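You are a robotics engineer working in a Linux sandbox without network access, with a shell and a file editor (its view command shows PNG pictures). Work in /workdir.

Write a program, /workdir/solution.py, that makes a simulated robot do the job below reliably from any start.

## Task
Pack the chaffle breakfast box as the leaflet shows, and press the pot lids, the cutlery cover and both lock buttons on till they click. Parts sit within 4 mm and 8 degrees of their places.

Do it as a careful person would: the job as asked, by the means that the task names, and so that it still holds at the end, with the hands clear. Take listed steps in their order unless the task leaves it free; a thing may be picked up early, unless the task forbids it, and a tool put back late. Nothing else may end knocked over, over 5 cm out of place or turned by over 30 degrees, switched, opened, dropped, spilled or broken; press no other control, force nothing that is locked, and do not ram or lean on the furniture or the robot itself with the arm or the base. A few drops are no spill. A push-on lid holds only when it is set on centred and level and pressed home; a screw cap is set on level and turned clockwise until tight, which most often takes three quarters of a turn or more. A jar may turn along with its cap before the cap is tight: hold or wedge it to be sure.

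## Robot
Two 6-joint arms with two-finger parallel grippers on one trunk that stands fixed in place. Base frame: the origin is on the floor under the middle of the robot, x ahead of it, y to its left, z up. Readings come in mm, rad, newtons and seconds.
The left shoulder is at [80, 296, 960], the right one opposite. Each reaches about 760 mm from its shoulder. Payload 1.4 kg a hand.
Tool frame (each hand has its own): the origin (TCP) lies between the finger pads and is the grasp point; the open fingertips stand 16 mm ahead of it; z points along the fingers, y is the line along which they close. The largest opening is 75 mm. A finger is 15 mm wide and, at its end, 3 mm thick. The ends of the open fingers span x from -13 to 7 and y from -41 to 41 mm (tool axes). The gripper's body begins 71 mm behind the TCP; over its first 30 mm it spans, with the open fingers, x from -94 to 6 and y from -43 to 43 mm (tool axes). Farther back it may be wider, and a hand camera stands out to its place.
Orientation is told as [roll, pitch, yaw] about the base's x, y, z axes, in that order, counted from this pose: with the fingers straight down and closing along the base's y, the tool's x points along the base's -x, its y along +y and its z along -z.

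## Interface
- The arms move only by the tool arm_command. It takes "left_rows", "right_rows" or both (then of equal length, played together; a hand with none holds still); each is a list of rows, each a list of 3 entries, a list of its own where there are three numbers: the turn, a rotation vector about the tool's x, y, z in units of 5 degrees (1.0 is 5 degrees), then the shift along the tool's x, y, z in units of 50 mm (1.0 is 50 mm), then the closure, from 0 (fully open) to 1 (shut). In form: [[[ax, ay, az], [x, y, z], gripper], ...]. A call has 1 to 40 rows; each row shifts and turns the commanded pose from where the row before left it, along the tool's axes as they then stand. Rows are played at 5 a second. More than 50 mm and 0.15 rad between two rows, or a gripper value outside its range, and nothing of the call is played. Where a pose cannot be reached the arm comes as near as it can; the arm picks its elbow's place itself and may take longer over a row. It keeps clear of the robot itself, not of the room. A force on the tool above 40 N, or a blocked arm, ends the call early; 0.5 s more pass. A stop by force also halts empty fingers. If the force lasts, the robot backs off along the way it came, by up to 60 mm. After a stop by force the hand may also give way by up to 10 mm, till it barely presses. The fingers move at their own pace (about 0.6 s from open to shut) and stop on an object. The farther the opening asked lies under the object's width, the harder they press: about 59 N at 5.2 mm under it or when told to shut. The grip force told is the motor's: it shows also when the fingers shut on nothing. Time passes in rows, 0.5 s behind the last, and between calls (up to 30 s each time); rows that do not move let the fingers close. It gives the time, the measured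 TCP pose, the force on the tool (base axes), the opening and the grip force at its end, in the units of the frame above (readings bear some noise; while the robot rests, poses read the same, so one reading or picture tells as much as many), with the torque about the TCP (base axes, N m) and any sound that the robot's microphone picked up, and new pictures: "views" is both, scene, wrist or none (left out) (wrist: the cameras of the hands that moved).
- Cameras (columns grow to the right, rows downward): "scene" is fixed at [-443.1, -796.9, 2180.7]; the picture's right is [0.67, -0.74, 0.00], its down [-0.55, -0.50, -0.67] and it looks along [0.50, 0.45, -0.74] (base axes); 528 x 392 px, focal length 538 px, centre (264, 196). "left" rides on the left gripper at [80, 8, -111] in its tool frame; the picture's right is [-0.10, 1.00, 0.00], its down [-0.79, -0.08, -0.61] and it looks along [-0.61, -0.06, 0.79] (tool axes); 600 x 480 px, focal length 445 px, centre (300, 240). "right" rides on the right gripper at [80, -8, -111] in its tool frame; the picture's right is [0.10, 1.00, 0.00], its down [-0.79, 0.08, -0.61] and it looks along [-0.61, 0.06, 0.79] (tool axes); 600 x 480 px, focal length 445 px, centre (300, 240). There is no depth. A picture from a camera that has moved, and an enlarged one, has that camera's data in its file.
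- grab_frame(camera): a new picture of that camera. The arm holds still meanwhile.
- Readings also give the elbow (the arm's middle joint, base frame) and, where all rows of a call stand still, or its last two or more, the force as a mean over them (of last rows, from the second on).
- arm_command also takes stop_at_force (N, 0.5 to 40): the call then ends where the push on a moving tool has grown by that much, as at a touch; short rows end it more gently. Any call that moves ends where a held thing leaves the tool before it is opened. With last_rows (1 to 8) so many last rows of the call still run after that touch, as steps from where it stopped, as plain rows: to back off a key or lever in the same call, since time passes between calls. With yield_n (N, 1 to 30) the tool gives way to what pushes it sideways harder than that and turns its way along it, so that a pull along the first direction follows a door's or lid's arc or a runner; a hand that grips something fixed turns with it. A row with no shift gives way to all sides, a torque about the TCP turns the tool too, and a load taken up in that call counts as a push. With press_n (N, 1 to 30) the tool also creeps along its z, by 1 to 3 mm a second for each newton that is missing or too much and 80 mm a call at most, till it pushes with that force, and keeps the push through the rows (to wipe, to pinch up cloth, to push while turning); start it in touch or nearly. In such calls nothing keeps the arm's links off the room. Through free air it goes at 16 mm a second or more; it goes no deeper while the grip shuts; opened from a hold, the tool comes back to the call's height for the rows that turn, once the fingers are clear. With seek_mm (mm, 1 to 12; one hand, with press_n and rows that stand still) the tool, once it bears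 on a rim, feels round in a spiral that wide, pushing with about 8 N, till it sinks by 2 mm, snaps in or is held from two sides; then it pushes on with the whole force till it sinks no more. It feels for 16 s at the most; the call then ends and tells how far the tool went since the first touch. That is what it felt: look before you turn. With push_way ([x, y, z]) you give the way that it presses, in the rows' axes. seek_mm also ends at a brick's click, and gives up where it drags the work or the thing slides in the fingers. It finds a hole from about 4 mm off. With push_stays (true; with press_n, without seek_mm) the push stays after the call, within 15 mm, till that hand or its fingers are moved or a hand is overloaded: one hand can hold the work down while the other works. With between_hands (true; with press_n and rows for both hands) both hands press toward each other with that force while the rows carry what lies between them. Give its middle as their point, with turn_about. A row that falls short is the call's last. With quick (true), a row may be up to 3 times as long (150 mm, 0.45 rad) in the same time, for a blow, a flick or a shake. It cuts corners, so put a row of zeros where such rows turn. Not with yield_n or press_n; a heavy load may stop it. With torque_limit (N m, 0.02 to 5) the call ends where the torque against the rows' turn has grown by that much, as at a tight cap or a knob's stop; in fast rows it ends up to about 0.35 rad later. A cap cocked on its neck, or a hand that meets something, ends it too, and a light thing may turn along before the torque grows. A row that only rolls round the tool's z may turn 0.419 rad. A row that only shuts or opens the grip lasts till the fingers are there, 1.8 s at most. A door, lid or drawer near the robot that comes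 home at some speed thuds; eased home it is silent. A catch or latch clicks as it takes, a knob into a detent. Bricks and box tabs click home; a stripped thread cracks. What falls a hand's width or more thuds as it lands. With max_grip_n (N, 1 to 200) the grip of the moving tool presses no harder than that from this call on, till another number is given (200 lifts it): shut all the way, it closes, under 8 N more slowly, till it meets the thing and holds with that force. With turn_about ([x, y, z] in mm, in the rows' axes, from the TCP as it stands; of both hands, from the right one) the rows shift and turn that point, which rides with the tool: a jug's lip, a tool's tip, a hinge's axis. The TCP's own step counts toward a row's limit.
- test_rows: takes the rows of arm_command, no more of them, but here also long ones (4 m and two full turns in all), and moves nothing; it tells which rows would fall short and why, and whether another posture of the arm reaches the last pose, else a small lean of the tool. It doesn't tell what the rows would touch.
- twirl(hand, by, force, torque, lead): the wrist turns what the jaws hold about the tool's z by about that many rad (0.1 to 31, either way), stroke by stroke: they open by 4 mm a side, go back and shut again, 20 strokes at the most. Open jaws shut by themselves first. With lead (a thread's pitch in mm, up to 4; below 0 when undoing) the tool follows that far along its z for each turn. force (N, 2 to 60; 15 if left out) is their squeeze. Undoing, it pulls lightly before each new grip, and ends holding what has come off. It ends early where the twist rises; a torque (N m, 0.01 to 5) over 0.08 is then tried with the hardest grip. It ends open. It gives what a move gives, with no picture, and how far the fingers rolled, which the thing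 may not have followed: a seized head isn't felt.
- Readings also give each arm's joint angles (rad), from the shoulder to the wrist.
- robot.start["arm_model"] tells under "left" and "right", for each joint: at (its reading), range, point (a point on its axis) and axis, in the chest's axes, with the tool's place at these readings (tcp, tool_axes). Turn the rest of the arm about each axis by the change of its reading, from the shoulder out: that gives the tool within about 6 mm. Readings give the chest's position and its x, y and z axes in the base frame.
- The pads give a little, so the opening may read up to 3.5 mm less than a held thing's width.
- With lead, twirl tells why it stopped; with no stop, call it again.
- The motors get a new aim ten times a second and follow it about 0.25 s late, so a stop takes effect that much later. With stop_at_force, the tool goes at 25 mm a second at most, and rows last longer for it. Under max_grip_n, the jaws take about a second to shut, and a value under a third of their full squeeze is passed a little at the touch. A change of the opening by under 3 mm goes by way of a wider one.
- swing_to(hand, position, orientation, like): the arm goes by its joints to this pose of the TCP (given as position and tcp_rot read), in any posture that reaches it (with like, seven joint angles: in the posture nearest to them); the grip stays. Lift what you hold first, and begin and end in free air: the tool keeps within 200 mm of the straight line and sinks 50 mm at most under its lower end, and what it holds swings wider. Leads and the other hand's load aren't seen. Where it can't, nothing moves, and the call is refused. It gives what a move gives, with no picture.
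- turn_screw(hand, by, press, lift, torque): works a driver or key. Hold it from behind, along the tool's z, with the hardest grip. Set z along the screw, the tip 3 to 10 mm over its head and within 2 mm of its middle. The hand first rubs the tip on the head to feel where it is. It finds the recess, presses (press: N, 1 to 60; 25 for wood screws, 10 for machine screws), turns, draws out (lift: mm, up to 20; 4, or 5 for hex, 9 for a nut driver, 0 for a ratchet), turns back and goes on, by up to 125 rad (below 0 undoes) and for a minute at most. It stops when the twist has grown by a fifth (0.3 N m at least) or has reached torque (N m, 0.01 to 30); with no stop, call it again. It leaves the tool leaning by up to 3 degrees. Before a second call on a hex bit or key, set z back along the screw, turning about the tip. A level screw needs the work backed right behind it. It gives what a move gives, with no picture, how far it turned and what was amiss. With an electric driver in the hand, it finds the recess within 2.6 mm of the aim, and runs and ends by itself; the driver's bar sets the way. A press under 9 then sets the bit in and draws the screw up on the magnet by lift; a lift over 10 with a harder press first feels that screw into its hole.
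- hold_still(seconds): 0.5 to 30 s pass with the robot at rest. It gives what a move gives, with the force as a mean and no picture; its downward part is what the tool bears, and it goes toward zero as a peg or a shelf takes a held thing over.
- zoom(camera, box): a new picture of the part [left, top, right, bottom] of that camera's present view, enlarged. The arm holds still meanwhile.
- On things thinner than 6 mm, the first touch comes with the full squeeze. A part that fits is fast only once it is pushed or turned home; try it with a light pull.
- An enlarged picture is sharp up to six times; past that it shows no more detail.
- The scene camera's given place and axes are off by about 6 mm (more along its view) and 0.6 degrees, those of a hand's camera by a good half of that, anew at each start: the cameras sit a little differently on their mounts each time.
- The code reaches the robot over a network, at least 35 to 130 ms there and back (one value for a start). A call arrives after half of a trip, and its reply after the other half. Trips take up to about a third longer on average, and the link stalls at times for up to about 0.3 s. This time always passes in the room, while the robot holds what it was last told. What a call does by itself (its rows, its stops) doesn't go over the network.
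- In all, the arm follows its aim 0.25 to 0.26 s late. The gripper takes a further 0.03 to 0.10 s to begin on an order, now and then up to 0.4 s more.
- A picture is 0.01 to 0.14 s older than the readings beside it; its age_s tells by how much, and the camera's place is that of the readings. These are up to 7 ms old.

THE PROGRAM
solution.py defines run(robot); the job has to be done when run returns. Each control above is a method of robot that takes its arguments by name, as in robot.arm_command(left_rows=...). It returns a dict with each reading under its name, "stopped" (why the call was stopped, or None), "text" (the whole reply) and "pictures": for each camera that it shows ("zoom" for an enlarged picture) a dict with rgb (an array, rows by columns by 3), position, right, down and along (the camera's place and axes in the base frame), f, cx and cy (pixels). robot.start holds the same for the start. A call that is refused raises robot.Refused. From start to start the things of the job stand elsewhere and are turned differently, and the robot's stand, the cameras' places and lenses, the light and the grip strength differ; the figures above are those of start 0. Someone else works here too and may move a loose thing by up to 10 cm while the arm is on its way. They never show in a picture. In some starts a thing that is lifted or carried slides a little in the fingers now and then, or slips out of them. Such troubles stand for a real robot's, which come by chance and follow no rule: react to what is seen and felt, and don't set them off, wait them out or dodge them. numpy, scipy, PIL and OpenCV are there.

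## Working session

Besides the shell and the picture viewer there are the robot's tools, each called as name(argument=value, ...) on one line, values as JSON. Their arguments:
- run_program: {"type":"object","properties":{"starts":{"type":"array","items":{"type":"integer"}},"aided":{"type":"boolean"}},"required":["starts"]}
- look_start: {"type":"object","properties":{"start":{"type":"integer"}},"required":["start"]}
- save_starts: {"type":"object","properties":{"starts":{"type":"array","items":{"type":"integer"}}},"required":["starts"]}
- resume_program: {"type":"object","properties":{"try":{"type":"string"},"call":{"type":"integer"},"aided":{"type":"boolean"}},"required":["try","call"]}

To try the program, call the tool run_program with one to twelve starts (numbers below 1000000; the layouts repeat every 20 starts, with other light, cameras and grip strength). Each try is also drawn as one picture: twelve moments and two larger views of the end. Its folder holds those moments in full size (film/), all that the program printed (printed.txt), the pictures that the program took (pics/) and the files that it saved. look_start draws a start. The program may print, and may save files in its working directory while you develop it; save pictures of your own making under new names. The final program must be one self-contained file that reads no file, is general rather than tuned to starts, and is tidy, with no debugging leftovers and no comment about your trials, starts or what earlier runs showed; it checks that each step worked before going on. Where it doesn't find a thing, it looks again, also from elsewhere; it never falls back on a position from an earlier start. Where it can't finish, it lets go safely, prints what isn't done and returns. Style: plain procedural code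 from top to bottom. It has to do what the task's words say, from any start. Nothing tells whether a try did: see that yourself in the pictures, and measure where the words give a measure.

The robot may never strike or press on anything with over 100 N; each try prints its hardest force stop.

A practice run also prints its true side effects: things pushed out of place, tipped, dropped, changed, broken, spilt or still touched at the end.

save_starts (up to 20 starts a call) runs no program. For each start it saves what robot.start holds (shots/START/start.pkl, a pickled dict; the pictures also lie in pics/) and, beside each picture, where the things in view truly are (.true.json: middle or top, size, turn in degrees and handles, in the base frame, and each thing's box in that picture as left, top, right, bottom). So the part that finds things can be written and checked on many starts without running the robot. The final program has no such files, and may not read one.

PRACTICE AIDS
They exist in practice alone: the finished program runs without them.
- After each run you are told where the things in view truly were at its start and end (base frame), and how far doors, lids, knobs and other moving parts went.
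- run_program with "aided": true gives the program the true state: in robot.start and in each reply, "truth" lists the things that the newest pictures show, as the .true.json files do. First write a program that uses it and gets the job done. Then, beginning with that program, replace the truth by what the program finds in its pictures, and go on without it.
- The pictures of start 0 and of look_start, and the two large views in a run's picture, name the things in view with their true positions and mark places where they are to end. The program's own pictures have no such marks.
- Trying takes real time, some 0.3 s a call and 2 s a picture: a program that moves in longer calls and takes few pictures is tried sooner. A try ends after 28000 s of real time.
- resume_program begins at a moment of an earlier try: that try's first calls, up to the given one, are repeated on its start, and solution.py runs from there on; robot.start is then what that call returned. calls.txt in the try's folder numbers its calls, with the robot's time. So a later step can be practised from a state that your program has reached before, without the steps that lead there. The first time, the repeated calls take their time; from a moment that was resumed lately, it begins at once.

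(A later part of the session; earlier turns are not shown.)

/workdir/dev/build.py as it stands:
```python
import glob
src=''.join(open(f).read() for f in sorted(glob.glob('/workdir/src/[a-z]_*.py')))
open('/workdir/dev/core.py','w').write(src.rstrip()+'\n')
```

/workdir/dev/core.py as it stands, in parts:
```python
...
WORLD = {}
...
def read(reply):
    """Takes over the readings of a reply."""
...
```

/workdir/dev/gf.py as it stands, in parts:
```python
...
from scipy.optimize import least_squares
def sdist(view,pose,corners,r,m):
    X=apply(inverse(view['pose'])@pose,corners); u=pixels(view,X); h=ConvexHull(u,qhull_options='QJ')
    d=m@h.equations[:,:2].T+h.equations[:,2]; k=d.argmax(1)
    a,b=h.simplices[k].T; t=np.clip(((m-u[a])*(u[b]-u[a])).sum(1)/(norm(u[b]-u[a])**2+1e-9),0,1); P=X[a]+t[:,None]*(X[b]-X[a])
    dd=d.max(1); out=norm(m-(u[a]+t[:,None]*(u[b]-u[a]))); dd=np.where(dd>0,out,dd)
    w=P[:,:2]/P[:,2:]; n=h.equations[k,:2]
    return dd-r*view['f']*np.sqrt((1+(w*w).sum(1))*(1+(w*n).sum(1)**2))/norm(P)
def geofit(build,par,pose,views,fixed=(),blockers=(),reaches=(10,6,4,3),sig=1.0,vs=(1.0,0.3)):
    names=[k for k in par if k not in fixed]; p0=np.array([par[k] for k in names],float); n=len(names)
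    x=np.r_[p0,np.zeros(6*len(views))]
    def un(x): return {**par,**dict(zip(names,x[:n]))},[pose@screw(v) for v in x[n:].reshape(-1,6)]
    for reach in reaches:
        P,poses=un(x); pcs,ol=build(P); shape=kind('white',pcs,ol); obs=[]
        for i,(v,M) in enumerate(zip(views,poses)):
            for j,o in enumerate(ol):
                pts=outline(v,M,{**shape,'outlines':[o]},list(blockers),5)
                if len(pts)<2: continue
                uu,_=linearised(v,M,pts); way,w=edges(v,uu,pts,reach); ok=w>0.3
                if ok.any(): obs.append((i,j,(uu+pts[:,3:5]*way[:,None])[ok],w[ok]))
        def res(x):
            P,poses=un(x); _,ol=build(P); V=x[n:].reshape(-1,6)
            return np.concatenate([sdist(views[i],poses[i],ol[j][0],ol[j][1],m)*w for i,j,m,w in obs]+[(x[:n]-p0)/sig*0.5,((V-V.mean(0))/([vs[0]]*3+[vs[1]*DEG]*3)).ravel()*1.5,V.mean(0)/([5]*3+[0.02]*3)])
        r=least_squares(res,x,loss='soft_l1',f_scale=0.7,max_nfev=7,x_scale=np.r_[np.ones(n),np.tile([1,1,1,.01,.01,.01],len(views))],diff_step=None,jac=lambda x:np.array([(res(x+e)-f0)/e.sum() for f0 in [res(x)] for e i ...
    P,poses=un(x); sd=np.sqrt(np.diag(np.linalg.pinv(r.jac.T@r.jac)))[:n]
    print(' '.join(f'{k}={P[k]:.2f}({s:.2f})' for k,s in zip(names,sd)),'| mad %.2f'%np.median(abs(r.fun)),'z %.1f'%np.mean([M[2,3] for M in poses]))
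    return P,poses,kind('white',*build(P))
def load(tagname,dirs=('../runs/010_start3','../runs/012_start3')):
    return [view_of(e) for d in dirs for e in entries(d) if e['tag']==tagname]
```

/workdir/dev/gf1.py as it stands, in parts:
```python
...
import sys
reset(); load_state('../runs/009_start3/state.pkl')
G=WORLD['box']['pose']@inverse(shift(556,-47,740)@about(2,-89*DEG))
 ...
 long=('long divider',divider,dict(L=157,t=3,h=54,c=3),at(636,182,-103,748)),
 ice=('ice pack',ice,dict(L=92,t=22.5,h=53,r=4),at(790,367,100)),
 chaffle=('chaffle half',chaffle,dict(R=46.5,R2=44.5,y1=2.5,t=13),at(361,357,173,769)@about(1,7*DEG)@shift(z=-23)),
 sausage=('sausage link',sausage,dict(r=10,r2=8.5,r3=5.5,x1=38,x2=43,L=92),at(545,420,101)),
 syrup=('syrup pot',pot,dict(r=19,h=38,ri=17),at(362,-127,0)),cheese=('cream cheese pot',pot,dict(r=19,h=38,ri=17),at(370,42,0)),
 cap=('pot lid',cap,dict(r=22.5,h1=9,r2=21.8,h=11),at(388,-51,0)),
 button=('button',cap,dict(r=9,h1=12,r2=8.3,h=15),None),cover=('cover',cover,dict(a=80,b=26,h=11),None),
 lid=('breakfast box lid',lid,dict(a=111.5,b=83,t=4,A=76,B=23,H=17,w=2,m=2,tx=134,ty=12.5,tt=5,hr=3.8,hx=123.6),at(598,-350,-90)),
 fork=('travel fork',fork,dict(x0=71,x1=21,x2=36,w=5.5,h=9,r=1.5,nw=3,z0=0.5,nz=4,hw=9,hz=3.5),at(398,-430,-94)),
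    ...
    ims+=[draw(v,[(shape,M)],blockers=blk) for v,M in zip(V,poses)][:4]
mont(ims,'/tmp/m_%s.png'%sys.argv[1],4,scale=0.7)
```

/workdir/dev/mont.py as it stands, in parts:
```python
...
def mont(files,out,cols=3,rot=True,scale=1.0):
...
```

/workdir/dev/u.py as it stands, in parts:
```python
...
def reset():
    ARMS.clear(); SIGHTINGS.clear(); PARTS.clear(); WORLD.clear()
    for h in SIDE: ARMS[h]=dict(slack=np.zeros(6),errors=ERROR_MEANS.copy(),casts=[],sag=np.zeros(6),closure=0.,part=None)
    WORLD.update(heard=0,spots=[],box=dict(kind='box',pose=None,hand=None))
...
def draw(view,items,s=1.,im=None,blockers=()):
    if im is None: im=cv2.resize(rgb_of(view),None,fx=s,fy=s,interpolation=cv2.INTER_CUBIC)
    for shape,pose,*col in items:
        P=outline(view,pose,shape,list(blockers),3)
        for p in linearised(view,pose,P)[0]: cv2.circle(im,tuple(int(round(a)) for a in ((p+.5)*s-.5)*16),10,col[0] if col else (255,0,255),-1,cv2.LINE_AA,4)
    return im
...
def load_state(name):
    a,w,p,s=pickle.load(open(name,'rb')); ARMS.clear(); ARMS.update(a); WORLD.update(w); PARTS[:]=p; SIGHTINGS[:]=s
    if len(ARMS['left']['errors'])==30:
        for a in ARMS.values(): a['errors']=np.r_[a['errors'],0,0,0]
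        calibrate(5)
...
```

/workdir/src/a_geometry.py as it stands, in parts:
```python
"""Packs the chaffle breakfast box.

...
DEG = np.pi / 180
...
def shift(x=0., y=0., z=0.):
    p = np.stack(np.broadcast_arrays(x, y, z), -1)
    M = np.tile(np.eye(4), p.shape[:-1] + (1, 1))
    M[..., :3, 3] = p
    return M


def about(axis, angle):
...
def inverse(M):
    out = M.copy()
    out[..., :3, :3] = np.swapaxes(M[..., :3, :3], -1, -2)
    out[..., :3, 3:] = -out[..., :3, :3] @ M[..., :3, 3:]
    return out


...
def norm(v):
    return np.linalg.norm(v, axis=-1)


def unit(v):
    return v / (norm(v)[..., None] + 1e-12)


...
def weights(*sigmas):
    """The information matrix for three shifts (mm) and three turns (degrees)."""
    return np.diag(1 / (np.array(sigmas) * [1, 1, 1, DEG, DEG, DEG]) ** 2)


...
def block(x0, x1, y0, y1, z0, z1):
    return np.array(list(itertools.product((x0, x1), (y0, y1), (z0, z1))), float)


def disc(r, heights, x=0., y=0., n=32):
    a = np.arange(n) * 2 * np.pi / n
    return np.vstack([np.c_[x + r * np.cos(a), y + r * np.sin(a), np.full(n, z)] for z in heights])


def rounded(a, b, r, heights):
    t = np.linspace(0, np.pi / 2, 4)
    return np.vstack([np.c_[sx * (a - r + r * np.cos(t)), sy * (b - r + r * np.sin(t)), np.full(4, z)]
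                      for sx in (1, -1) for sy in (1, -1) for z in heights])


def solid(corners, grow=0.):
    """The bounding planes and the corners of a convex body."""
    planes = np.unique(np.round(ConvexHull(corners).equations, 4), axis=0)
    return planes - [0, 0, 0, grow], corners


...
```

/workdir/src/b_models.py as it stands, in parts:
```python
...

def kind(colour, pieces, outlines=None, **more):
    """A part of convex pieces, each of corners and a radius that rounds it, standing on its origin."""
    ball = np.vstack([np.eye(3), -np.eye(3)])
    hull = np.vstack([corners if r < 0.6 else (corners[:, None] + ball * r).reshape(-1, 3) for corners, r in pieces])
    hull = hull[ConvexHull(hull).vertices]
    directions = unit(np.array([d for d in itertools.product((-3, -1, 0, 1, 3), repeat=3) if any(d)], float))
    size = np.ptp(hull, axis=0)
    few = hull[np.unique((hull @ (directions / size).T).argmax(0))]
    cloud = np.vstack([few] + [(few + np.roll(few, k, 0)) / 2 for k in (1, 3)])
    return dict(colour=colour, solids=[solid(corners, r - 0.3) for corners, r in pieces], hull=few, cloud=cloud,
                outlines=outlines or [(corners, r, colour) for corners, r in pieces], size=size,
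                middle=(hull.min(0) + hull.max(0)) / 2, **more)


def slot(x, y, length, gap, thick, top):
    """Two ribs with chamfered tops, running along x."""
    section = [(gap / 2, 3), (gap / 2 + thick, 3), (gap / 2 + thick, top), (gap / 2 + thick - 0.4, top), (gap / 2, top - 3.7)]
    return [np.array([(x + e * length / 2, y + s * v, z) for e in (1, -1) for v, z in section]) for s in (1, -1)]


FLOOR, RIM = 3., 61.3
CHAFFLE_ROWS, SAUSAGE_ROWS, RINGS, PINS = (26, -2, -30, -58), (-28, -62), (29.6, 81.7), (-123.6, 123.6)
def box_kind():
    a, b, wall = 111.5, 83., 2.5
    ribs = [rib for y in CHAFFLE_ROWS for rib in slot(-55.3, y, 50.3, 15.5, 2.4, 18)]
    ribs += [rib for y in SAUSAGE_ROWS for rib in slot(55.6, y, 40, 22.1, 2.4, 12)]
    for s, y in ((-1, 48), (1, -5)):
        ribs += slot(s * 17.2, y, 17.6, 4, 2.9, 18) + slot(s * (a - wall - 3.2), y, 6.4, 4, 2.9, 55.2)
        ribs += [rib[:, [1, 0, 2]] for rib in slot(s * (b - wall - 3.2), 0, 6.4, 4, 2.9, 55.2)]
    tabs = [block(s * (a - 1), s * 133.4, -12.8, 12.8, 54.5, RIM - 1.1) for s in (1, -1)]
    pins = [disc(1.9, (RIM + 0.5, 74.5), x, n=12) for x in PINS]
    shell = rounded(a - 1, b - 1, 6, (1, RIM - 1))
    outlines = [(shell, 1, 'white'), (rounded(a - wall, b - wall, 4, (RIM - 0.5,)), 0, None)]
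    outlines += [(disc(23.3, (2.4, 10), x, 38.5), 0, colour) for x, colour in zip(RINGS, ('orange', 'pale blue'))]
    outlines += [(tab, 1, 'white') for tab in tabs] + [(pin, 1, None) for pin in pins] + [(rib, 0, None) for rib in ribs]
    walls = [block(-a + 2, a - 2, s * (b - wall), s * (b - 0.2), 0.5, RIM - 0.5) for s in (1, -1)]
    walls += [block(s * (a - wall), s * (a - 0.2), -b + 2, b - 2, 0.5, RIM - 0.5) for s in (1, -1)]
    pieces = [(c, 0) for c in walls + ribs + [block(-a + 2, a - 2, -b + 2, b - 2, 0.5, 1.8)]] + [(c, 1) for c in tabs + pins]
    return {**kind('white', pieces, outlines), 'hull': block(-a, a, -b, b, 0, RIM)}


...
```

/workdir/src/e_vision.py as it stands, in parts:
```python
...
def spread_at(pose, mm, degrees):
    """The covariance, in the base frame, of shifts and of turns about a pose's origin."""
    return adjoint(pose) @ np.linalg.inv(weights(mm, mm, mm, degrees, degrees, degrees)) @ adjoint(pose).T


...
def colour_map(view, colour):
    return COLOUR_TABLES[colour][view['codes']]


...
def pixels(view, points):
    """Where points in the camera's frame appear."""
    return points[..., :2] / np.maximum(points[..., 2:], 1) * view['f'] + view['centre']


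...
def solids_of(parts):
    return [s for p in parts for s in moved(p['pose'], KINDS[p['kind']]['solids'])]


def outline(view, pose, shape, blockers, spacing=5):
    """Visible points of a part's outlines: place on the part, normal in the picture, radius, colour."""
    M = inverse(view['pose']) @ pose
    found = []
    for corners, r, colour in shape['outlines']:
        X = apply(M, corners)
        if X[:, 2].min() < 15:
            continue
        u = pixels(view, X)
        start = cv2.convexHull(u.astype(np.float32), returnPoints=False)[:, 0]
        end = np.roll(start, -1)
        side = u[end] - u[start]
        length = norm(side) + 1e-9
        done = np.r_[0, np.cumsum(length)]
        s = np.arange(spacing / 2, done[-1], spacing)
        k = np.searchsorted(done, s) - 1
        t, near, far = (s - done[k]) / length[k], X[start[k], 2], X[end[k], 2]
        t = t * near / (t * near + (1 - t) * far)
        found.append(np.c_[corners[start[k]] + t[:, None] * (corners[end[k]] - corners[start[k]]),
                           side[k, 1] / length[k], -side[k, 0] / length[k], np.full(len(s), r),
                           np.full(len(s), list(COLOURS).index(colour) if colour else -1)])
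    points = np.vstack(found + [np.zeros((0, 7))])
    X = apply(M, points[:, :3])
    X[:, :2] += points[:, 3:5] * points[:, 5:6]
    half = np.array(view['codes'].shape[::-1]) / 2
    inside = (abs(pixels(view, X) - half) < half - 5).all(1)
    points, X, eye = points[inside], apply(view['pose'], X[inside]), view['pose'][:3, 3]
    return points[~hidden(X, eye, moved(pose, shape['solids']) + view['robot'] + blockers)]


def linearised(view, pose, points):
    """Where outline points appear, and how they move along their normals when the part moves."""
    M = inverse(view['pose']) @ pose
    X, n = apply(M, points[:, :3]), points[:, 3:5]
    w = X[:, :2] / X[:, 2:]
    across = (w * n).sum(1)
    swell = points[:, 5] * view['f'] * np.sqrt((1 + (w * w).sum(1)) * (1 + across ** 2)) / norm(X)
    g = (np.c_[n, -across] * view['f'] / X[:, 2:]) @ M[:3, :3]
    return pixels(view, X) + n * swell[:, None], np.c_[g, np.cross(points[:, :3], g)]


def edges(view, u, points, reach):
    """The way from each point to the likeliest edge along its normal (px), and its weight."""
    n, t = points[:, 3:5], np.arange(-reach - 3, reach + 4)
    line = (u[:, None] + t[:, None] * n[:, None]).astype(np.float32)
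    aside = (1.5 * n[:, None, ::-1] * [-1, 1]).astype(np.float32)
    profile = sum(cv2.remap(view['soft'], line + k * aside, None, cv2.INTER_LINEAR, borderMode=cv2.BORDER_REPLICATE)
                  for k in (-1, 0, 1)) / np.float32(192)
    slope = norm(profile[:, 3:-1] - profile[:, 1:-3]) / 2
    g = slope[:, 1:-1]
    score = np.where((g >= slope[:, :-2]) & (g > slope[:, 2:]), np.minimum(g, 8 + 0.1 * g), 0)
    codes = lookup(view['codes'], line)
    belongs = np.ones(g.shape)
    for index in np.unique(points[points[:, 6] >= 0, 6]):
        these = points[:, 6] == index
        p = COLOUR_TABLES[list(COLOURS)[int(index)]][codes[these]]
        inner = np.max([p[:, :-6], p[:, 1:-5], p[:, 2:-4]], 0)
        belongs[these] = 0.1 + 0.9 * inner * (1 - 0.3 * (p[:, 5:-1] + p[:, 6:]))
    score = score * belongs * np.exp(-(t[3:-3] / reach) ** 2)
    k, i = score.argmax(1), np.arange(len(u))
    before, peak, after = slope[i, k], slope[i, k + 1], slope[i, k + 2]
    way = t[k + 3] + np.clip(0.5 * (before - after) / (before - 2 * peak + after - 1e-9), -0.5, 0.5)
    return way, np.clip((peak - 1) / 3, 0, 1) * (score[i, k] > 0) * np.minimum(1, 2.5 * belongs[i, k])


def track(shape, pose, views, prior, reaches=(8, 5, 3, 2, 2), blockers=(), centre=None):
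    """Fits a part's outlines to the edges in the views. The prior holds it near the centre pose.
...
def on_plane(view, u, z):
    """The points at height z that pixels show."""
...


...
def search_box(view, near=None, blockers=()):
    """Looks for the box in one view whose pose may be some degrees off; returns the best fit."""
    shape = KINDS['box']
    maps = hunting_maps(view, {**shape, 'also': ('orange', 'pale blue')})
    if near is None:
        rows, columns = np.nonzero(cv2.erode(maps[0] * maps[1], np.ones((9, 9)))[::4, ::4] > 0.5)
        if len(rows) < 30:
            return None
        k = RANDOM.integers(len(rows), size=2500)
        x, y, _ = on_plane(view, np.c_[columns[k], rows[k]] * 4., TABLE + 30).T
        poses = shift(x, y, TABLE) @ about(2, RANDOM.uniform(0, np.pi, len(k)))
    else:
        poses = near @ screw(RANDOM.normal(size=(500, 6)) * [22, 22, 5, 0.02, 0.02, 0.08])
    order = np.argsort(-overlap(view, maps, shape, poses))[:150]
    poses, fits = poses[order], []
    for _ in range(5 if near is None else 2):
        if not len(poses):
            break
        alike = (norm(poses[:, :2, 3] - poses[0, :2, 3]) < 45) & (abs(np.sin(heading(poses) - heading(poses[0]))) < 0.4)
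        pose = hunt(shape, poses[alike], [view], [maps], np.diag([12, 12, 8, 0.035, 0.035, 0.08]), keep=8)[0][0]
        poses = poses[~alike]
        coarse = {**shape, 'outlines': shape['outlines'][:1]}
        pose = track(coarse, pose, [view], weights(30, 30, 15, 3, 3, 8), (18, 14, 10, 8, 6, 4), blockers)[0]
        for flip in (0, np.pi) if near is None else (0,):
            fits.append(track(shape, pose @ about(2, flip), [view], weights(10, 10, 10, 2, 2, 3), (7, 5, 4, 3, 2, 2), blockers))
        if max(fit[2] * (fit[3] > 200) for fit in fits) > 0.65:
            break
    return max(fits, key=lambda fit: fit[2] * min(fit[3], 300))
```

View /tmp/m_short.png

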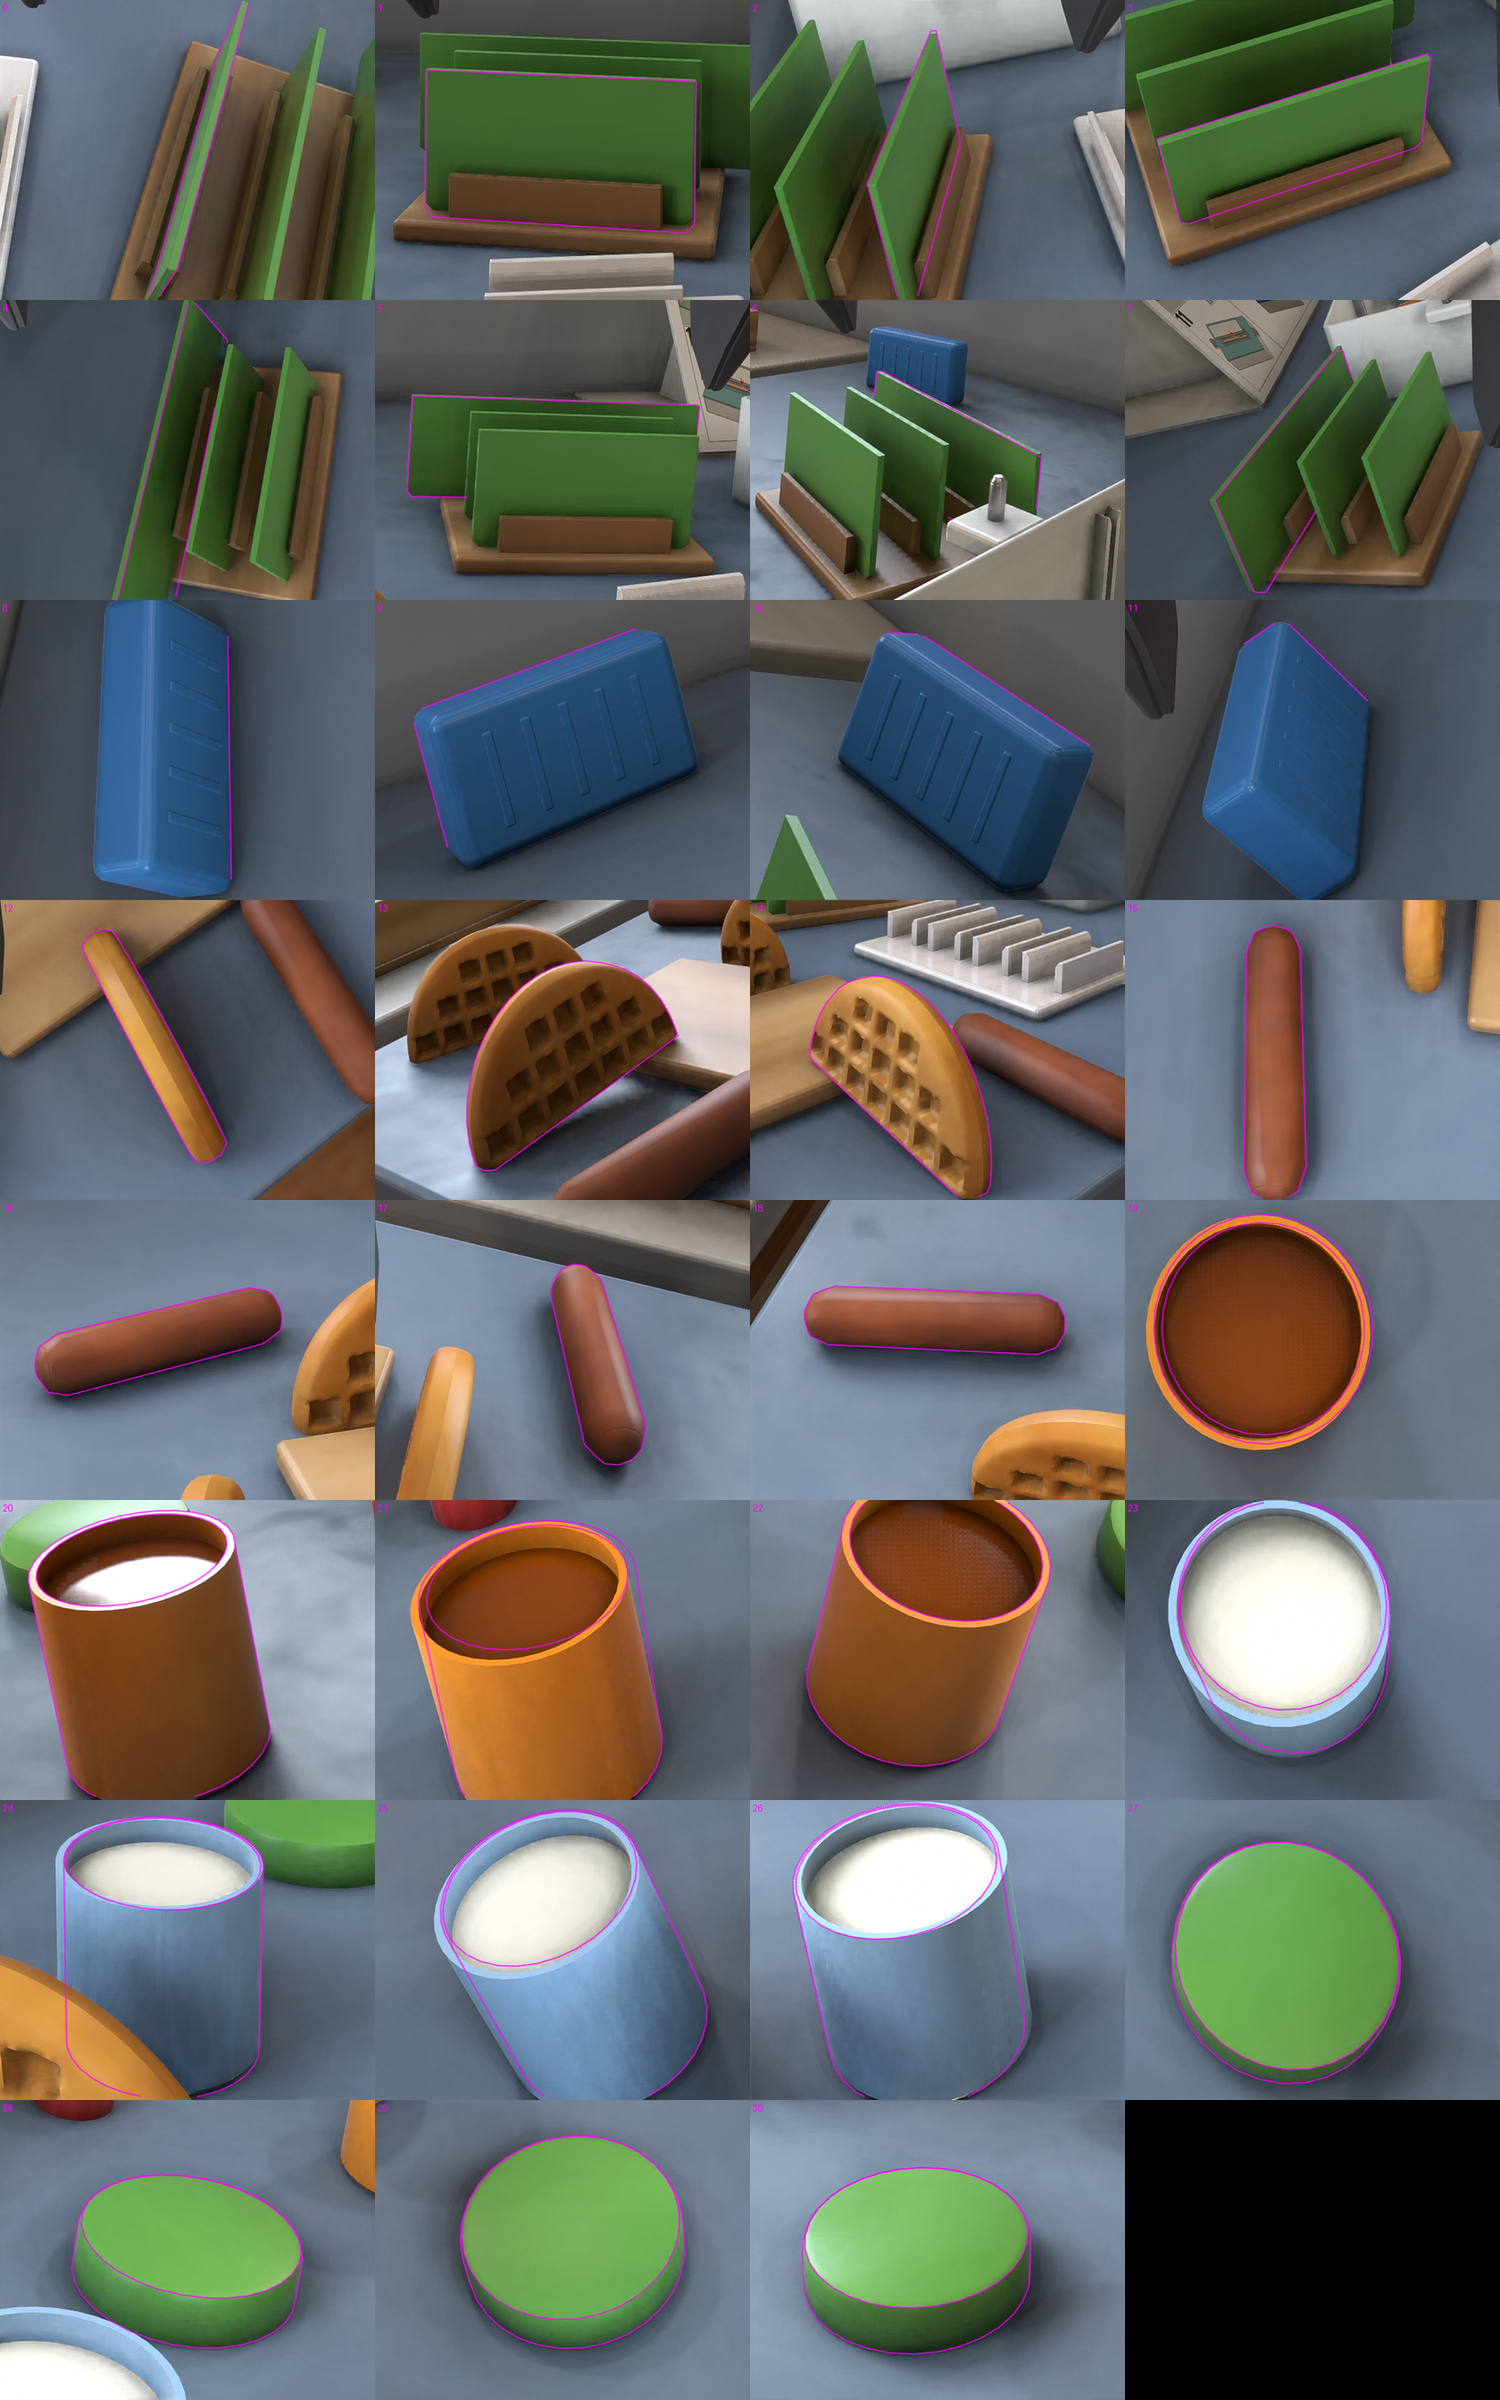

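View /tmp/m_button.png

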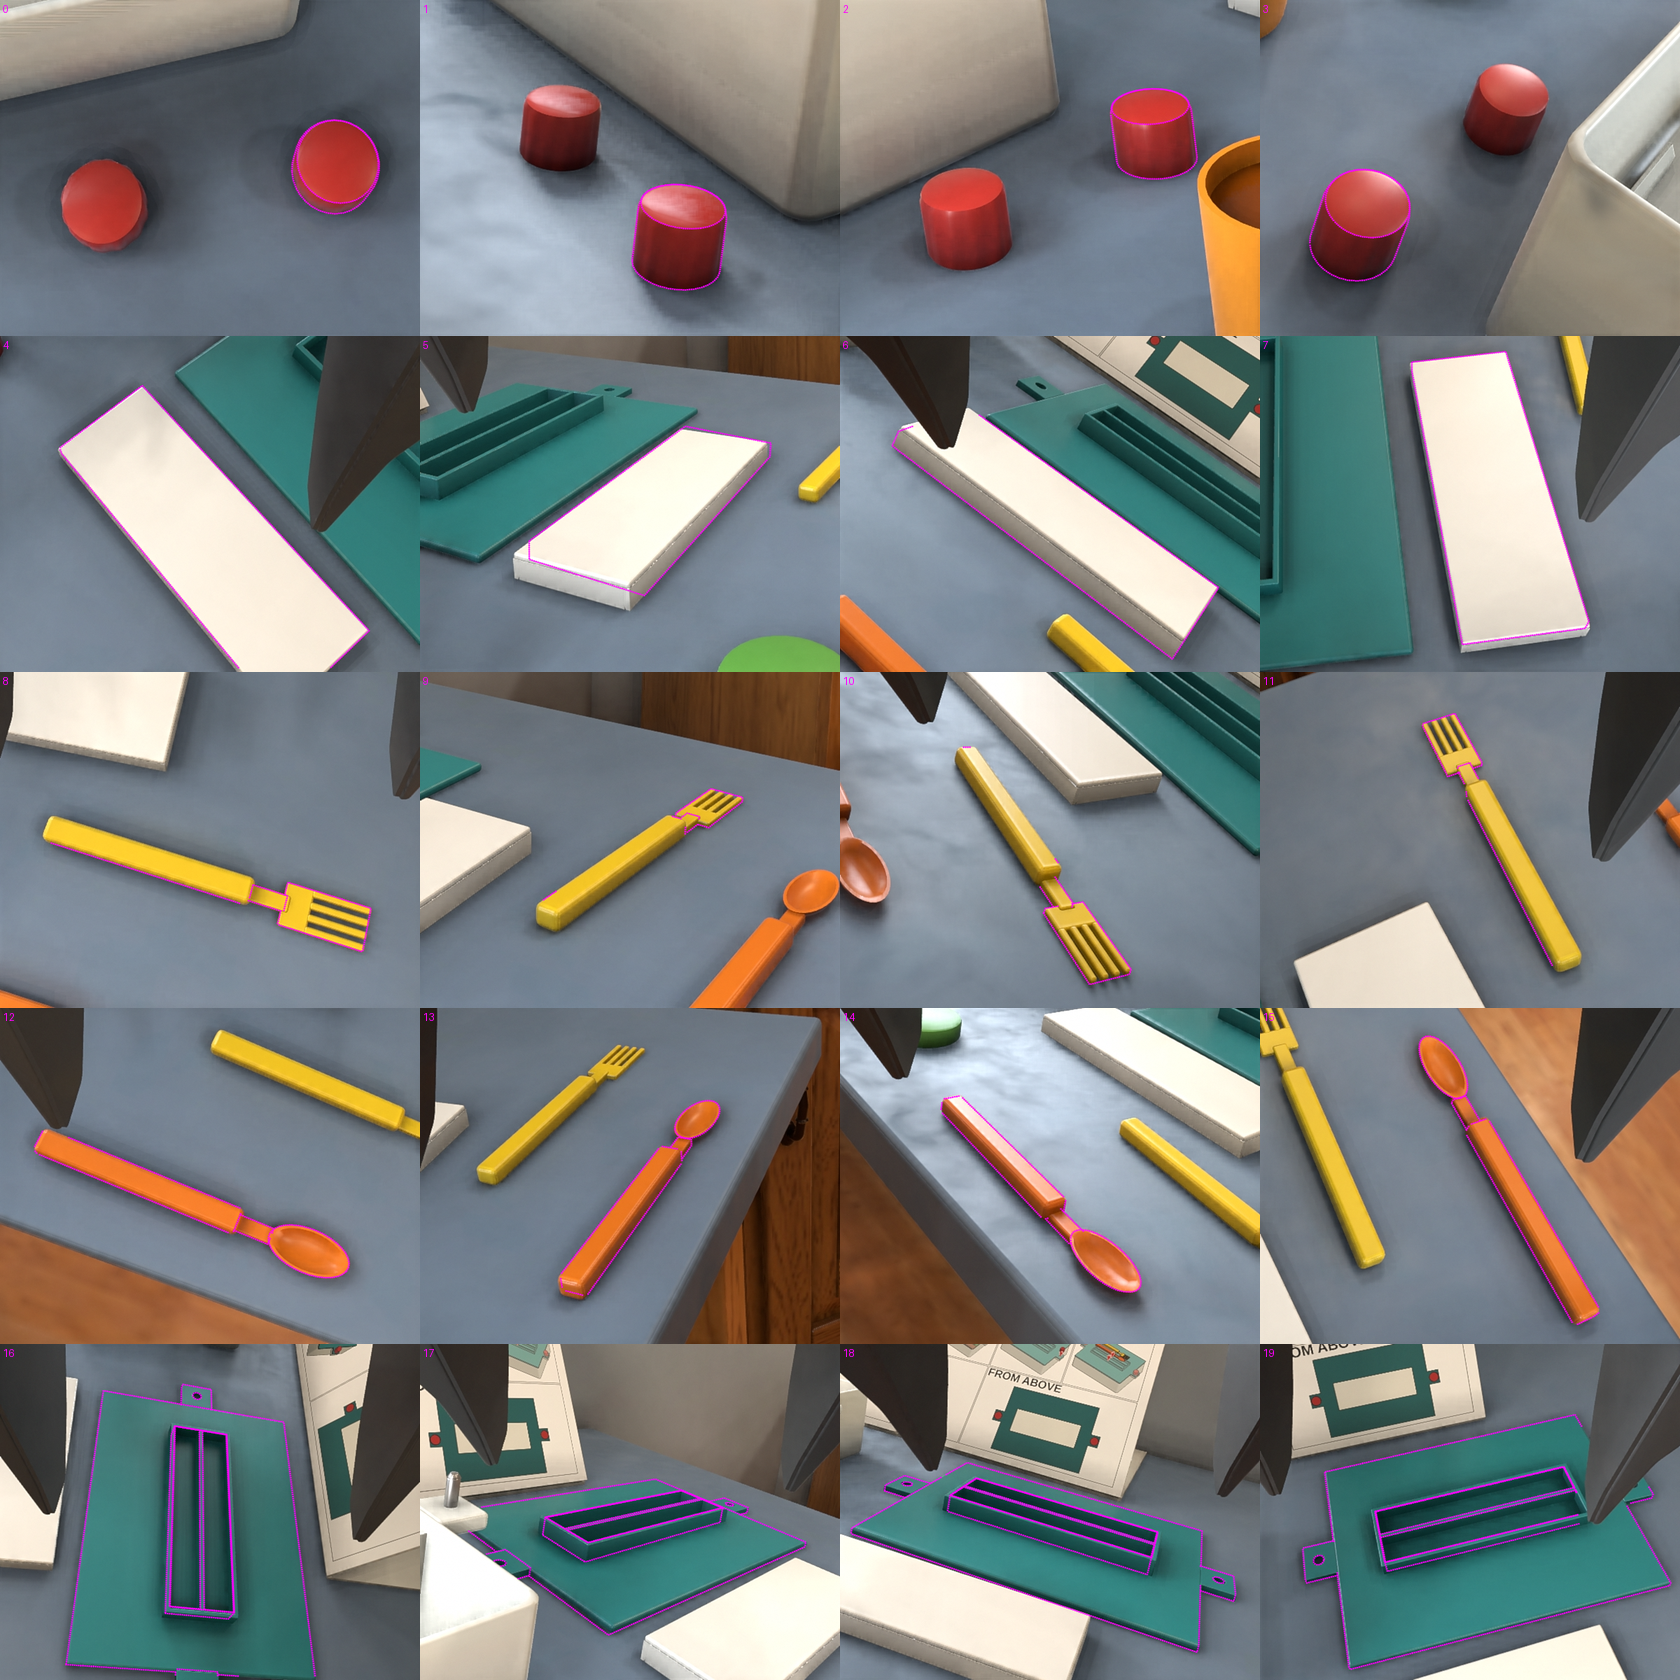

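```bash
cd /workdir; python3 - <<'E'
p='src/a_geometry.py'; s=open(p).read()
a=s.index("def rounded("); b=s.index("def solid(")
s=s[:a]+'''def rounded(corners, r):
    """A convex body grown by a radius."""
    points = (corners[:, None] + 1.04 * r * unit(directions(-1, 0, 1))).reshape(-1, 3)
    return points[ConvexHull(points).vertices]


def directions(*steps):
    return np.array([d for d in itertools.product(steps, repeat=3) if any(d)], float)


def panel(x0, x1, y0, y1, z):
    return block(x0, x1, y0, y1, z, z)[::2]


'''+s[b:]
open(p,'w').write(s)
p='src/e_vision.py'; s=open(p).read()
s=s.replace("normal in the picture, radius, colour","normal in the picture, colour").replace("for corners, r, colour in shape['outlines']","for corners, colour in shape['outlines']")
s=s.replace(""" -side[k, 0] / length[k], np.full(len(s), r),
""",""" -side[k, 0] / length[k],
""").replace("np.zeros((0, 7))","np.zeros((0, 6))").replace("    X[:, :2] += points[:, 3:5] * points[:, 5:6]\n","")
s=s.replace('''    w = X[:, :2] / X[:, 2:]
    across = (w * n).sum(1)
    swell = points[:, 5] * view['f'] * np.sqrt((1 + (w * w).sum(1)) * (1 + across ** 2)) / norm(X)
    g = (np.c_[n, -across] * view['f'] / X[:, 2:]) @ M[:3, :3]
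    return pixels(view, X) + n * swell[:, None], np.c_''','''    g = (np.c_[n, -(X[:, :2] * n).sum(1) / X[:, 2]] * view['f'] / X[:, 2:]) @ M[:3, :3]
    return pixels(view, X), np.c_''').replace("points[:, 6]","points[:, 5]").replace(">= 0, 6]",">= 0, 5]")
open(p,'w').write(s)
p='src/b_models.py'; s=open(p).read()
a=s.index("def kind("); b=s.index("def slot(")
s=s[:a]+'''def kind(colour, pieces, lines=(), **more):
    """A part of convex pieces that stands on its origin; lines are further edges to be seen on it."""
    hull = np.vstack(pieces)
    size = np.ptp(hull, axis=0)
    few = hull[np.unique((hull @ (directions(-3, -1, 0, 1, 3) / size).T).argmax(0))]
    cloud = np.vstack([few] + [(few + np.roll(few, k, 0)) / 2 for k in (1, 3)])
    return {'colour': colour, 'solids': [solid(corners, -0.3) for corners in pieces], 'hull': few, 'cloud': cloud,
            'outlines': [(corners, colour) for corners in pieces] + [(corners, None) for corners in lines],
            'size': size, 'middle': (hull.min(0) + hull.max(0)) / 2, **more}


'''+s[b:]
a=s.index("    tabs = [block"); b=s.index("KINDS =")
s=s[:a]+'''    tabs = [rounded(block(s * (a - 1), s * 133.4, -12.8, 12.8, 54.5, RIM - 1.1), 1) for s in (1, -1)]
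    pins = [np.vstack([disc(3, (RIM, 74), x, n=12), disc(1.6, (77,), x, n=12)]) for x in PINS]
    rings = [disc(23.3, (2.4, 10), x, 38.5) for x in RINGS]
    walls = [block(-a + 2, a - 2, s * (b - wall), s * (b - 0.2), 0.5, RIM - 0.5) for s in (1, -1)]
    walls += [block(s * (a - wall), s * (a - 0.2), -b + 2, b - 2, 0.5, RIM - 0.5) for s in (1, -1)]
    outlines = [(tub(a, b, 7, (0, RIM)), 'white'), (tub(a - wall, b - wall, 4, (RIM - 0.5,)), None)]
    outlines += list(zip(rings + tabs, ('orange', 'pale blue', 'white', 'white'))) + [(c, None) for c in pins + ribs]
    return kind('white', walls + ribs + tabs + pins + [block(-a + 2, a - 2, -b + 2, b - 2, 0.5, 1.8)],
                outlines=outlines, hull=block(-a, a, -b, b, 0, RIM))


'''+s[b:]
s=s.replace('''def slot(''','''def tub(a, b, r, heights):
    return np.vstack([disc(r, heights, n=12)[:, :] + [x, y, 0] for x in (a - r, r - a) for y in (b - r, r - b)])


def slot(''').replace("[:, :]","")
open(p,'w').write(s)
p='dev/gf.py'; s=open(p).read()
a=s.index("    w=P[:,:2]"); b=s.index("def geofit")
s=s[:a]+"    return dd\n"+s[b:]
s=s.replace("corners,r,m)","corners,m)").replace("ol[j][0],ol[j][1],m","ol[j][0],m").replace("kind('white',pcs,ol)","kind('white',pcs,outlines=ol)").replace("kind('white',*build(P))","kind('white',build(P)[0],outlines=build(P)[1])")
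open(p,'w').write(s)
E
python3 dev/build.py
cat > dev/gf2.py <<'E'
from gf import *
import sys
reset(); load_state('../runs/009_start3/state.pkl')
G=WORLD['box']['pose']@inverse(shift(556,-47,740)@about(2,-89*DEG))
def at(x,y,yaw,z=740): return G@shift(x,y,z)@about(2,yaw*DEG)
def own(p,extra=(),col=None): return p,[(c,col) for c in p]+[(c,None) for c in extra]
def cover(P): return own([block(-P['a'],P['a'],-P['b'],P['b'],0,P['h'])],[panel(-P['a2'],P['a2'],-P['b2'],P['b2'],P['h'])],'white')
def lid(P):
    a,b,t=P['a'],P['b'],P['t']; A,B,H,w,m=P['A'],P['B'],P['H'],P['w'],P['m']
    pcs=[block(-a,a,-b,b,0,t)]+[block(s*(a-.5),s*P['tx'],-P['ty'],P['ty'],0,P['tt']) for s in(1,-1)]+[block(-A,A,-B,B,t,H)]
    return own(pcs,[disc(P['hr'],(P['tt'],),s*P['hx']) for s in(1,-1)]+[panel(-A+w,A-w,s*m/2,s*(B-w),H) for s in(1,-1)]+[panel(-A,A,-B,B,H)])
def pot(P): return own([disc(P['r'],(0,P['h']))],[disc(P['ri'],(P['h'],))],P['col'])
def ice(P): r=P['r']; return own([rounded(block(-P['L']/2+r,P['L']/2-r,-P['t']/2+r,P['t']/2-r,r,P['h']-r),r)],col='blue')
def box(P):
    a,b,wall,H,F=P['a'],P['b'],P['wall'],P['H'],P['F']
    def sl(x,y,L,g,t,top): R=slot(x,y,L,g,t,top); [np.put(r[:,2],np.nonzero(r[:,2]==3)[0],F) for r in R]; return R
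    ribs=[r for k in range(4) for r in sl(P['cx'],P['cy']-k*P['cp'],P['cl'],P['cg'],P['ct'],P['ch'])]
    ribs+=[r for y in(P['s1'],P['s2']) for r in sl(P['sx'],y,P['sl'],P['sg'],P['ct'],P['sh'])]
    for s,y in((-1,P['d1']),(1,P['d2'])):
        ribs+=sl(s*P['fx'],y,P['fl'],P['g'],P['gt'],P['fh'])+sl(s*(a-wall-P['wl']/2),y,P['wl'],P['g'],P['gt'],P['wh'])
        ribs+=[r[:,[1,0,2]] for r in sl(s*(b-wall-P['wl']/2),0,P['wl'],P['g'],P['gt'],P['wh'])]
    tabs=[rounded(block(s*(a-1),s*(P['tx']-1.2),1.2-P['ty'],P['ty']-1.2,P['t0']+1.2,P['t1']-1.2),1.2) for s in(1,-1)]
    pins=[np.vstack([disc(P['pr'],(P['t1'],P['p1']),s*P['px'],n=12),disc(P['pr2'],(P['p2'],),s*P['px'],n=12)]) for s in(1,-1)]
    rings=[disc(P['rr'],(F,P['rh']),x,P['ry']) for x in(P['r1'],P['r2'])]
    walls=[block(-a+2,a-2,s*(b-wall+.3),s*(b-.4),.5,H-.5) for s in(1,-1)]+[block(s*(a-wall+.3),s*(a-.4),-b+2,b-2,.5,H-.5) for s in(1,-1)]
    e,e0=P['e'],P['e0']
    shell=np.vstack([tub(a-k,b-k,P['cr']-k,(z,)) for k,z in((e0,0),(.3*e0,.3*e0),(0,e0),(0,H-e),(.3*e,H-.3*e),(e,H))])
    ol=[(shell,'white'),(tub(a-P['w2'],b-P['w2'],4,(H-.4,)),None)]+list(zip(rings+tabs,('orange','pale blue','white','white')))+[(c,None) for c in pins+ribs]
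    return walls+ribs+tabs+pins,ol
J=dict(ice=('ice pack',ice,dict(L=92,t=22.5,h=53,r=4),at(790,367,100)),
 syrup=('syrup pot',pot,dict(r=19,h=38,ri=17.4,col='orange'),at(362,-127,0)),cheese=('cream cheese pot',pot,dict(r=19,h=38,ri=17.4,col='pale blue'),at(370,42,0)),
 cover=('cover',cover,dict(a=83,b=28,h=12,a2=82.5,b2=27.5),None),
 lid=('breakfast box lid',lid,dict(a=111.4,b=82.6,t=4,A=77.8,B=24.6,H=17,w=2.5,m=2.7,tx=134.5,ty=13.3,tt=5,hr=3.8,hx=123.6),at(598,-350,-90)),
 box=('breakfast box',box,dict(a=111.5,b=83,wall=2.5,w2=2.5,H=61.3,F=3,cx=-55.3,cy=26,cp=28,cl=50.3,cg=15.5,ct=2.4,ch=18,s1=-28,s2=-62,sx=55.6,sl=40,sg=22.1,sh=12,d1=48,d2=-5,fx=17.2,fl=17.6,g=4,gt=2.9,fh=18,wl=6.4,wh=55.2,tx=134.4,ty=13.8,t0=53.5,t1=61.2,pr=3,pr2=1.6,p1=74,p2=77,px=123.6,rr=23.3,rh=10,ry=38.5,r1=29.6,r2=81.7,e=1,e0=1.5,cr=7),WORLD['box']['pose']))
ims=[]
for k in sys.argv[1:]:
    tag,b,par,pose=J[k]; V=load('zoom '+tag); N=load('close '+tag); shape=kind('white',b(par)[0],outlines=b(par)[1])
    if pose is None:
        v=V[0]; m=(colour_map(v,'white')>.5).astype(np.uint8); n,lab,st,ce=cv2.connectedComponentsWithStats(m); c=ce[1+st[1:,4].argmax()]
        pose=shift(*on_plane(v,c,750)[0,:2],740)@about(2,-90*DEG)
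    blk=solids_of([dict(kind='box',pose=WORLD['box']['pose'])]) if k!='box' else []
    for t in dict(lid=['lidtab','cover'],box=['ring','pin']).get(k,[]): V+=load('zoom '+t); N+=load('close '+t)
    for v in N+V: v['slop']=spread_at(pose,1.5,0.2)
    pose=track(shape,pose,N,weights(5,5,2,1,1,3),(14,10,8,6,4,3,2),blk)[0]
    for n,v in zip(N,V):
        M=track(shape,pose,[{**n,'slop':0*n['slop']}],weights(2,2,2,.3,.3,.3),(6,5,4,3,2,2),blk)[0]; v['pose']=pose@inverse(M)@v['pose']
    print(k,end=': '); P,poses,shape=geofit(b,par,pose,V,blockers=blk,fixed=('col','wall','F','a') if k=='box' else ('col',),reaches=(5,3) if k=='box' else (8,5,3))
    ims+=[draw(v,[(shape,M)],blockers=blk) for v,M in zip(V,poses)][:4 if k=='box' else 2]
mont(ims,'/tmp/m_%s.png'%sys.argv[1],4,scale=0.7)
E
cd dev; (timeout 550 python3 gf2.py ice syrup cheese cover lid & timeout 550 python3 gf2.py box; wait)
```

```text
ice: L=91.79(0.19) t=23.18(0.11) h=52.76(0.12) r=4.36(0.13) | mad 0.11 z 737.9
syrup: r=19.29(0.05) h=36.91(0.11) ri=17.80(0.04) | mad 0.20 z 739.6
cheese: r=19.19(0.04) h=36.95(0.10) ri=17.73(0.04) | mad 0.30 z 740.4
cover: a=82.35(0.17) b=28.81(0.06) h=11.30(0.05) a2=82.41(0.17) b2=28.73(0.06) | mad 0.10 z 739.1
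lid: a=110.96(0.16) b=82.85(0.13) t=4.35(0.05) A=78.13(0.13) B=24.90(0.05) H=16.41(0.05) w=2.72(0.02) m=2.70(0.03) tx=134.33(0.19) ty=13.73(0.03) tt=4.84(0.04) hr=4.16(0.02) hx=123.34(0.18) | mad 0.37 z 738.5
box: b=83.09(0.05) w2=2.15(0.03) H=61.53(0.09) cx=-55.47(0.12) cy=26.05(0.08) cp=28.09(0.04) cl=50.38(0.23) cg=15.58(0.09) ct=2.39(0.06) ch=17.94(0.15) s1=-27.82(0.07) s2=-62.28(0.21) sx=55.45(0.11) sl=40.19(0.21) sg=22.60(0.13) sh=11.86(0.26) d1=48.30(0.06) d2=-4.95(0.04) fx=17.08(0.08) fl=17.99(0.16) g=4.28(0.03) gt=2.61(0.02) fh=17.42(0.13) wl=6.24(0.03) wh=55.05(0.09) tx=134.85(0.05) ty=13.72(0.02) t0=53.41(0.09) t1=61.29(0.09) pr=2.98(0.01) pr2=1.40(0.16) p1=73.96(0.17) p2=76.76(0.18) px=123.94(0.05) rr=23.37(0.04) rh=10.11(0.10) ry=38.52(0.06) r1=29.80(0.07) r2=82.11(0.10) e=1.27(0.07) e0=1.91(0.19) cr=5.47(0.42) | mad 0.40 z 740.4
```

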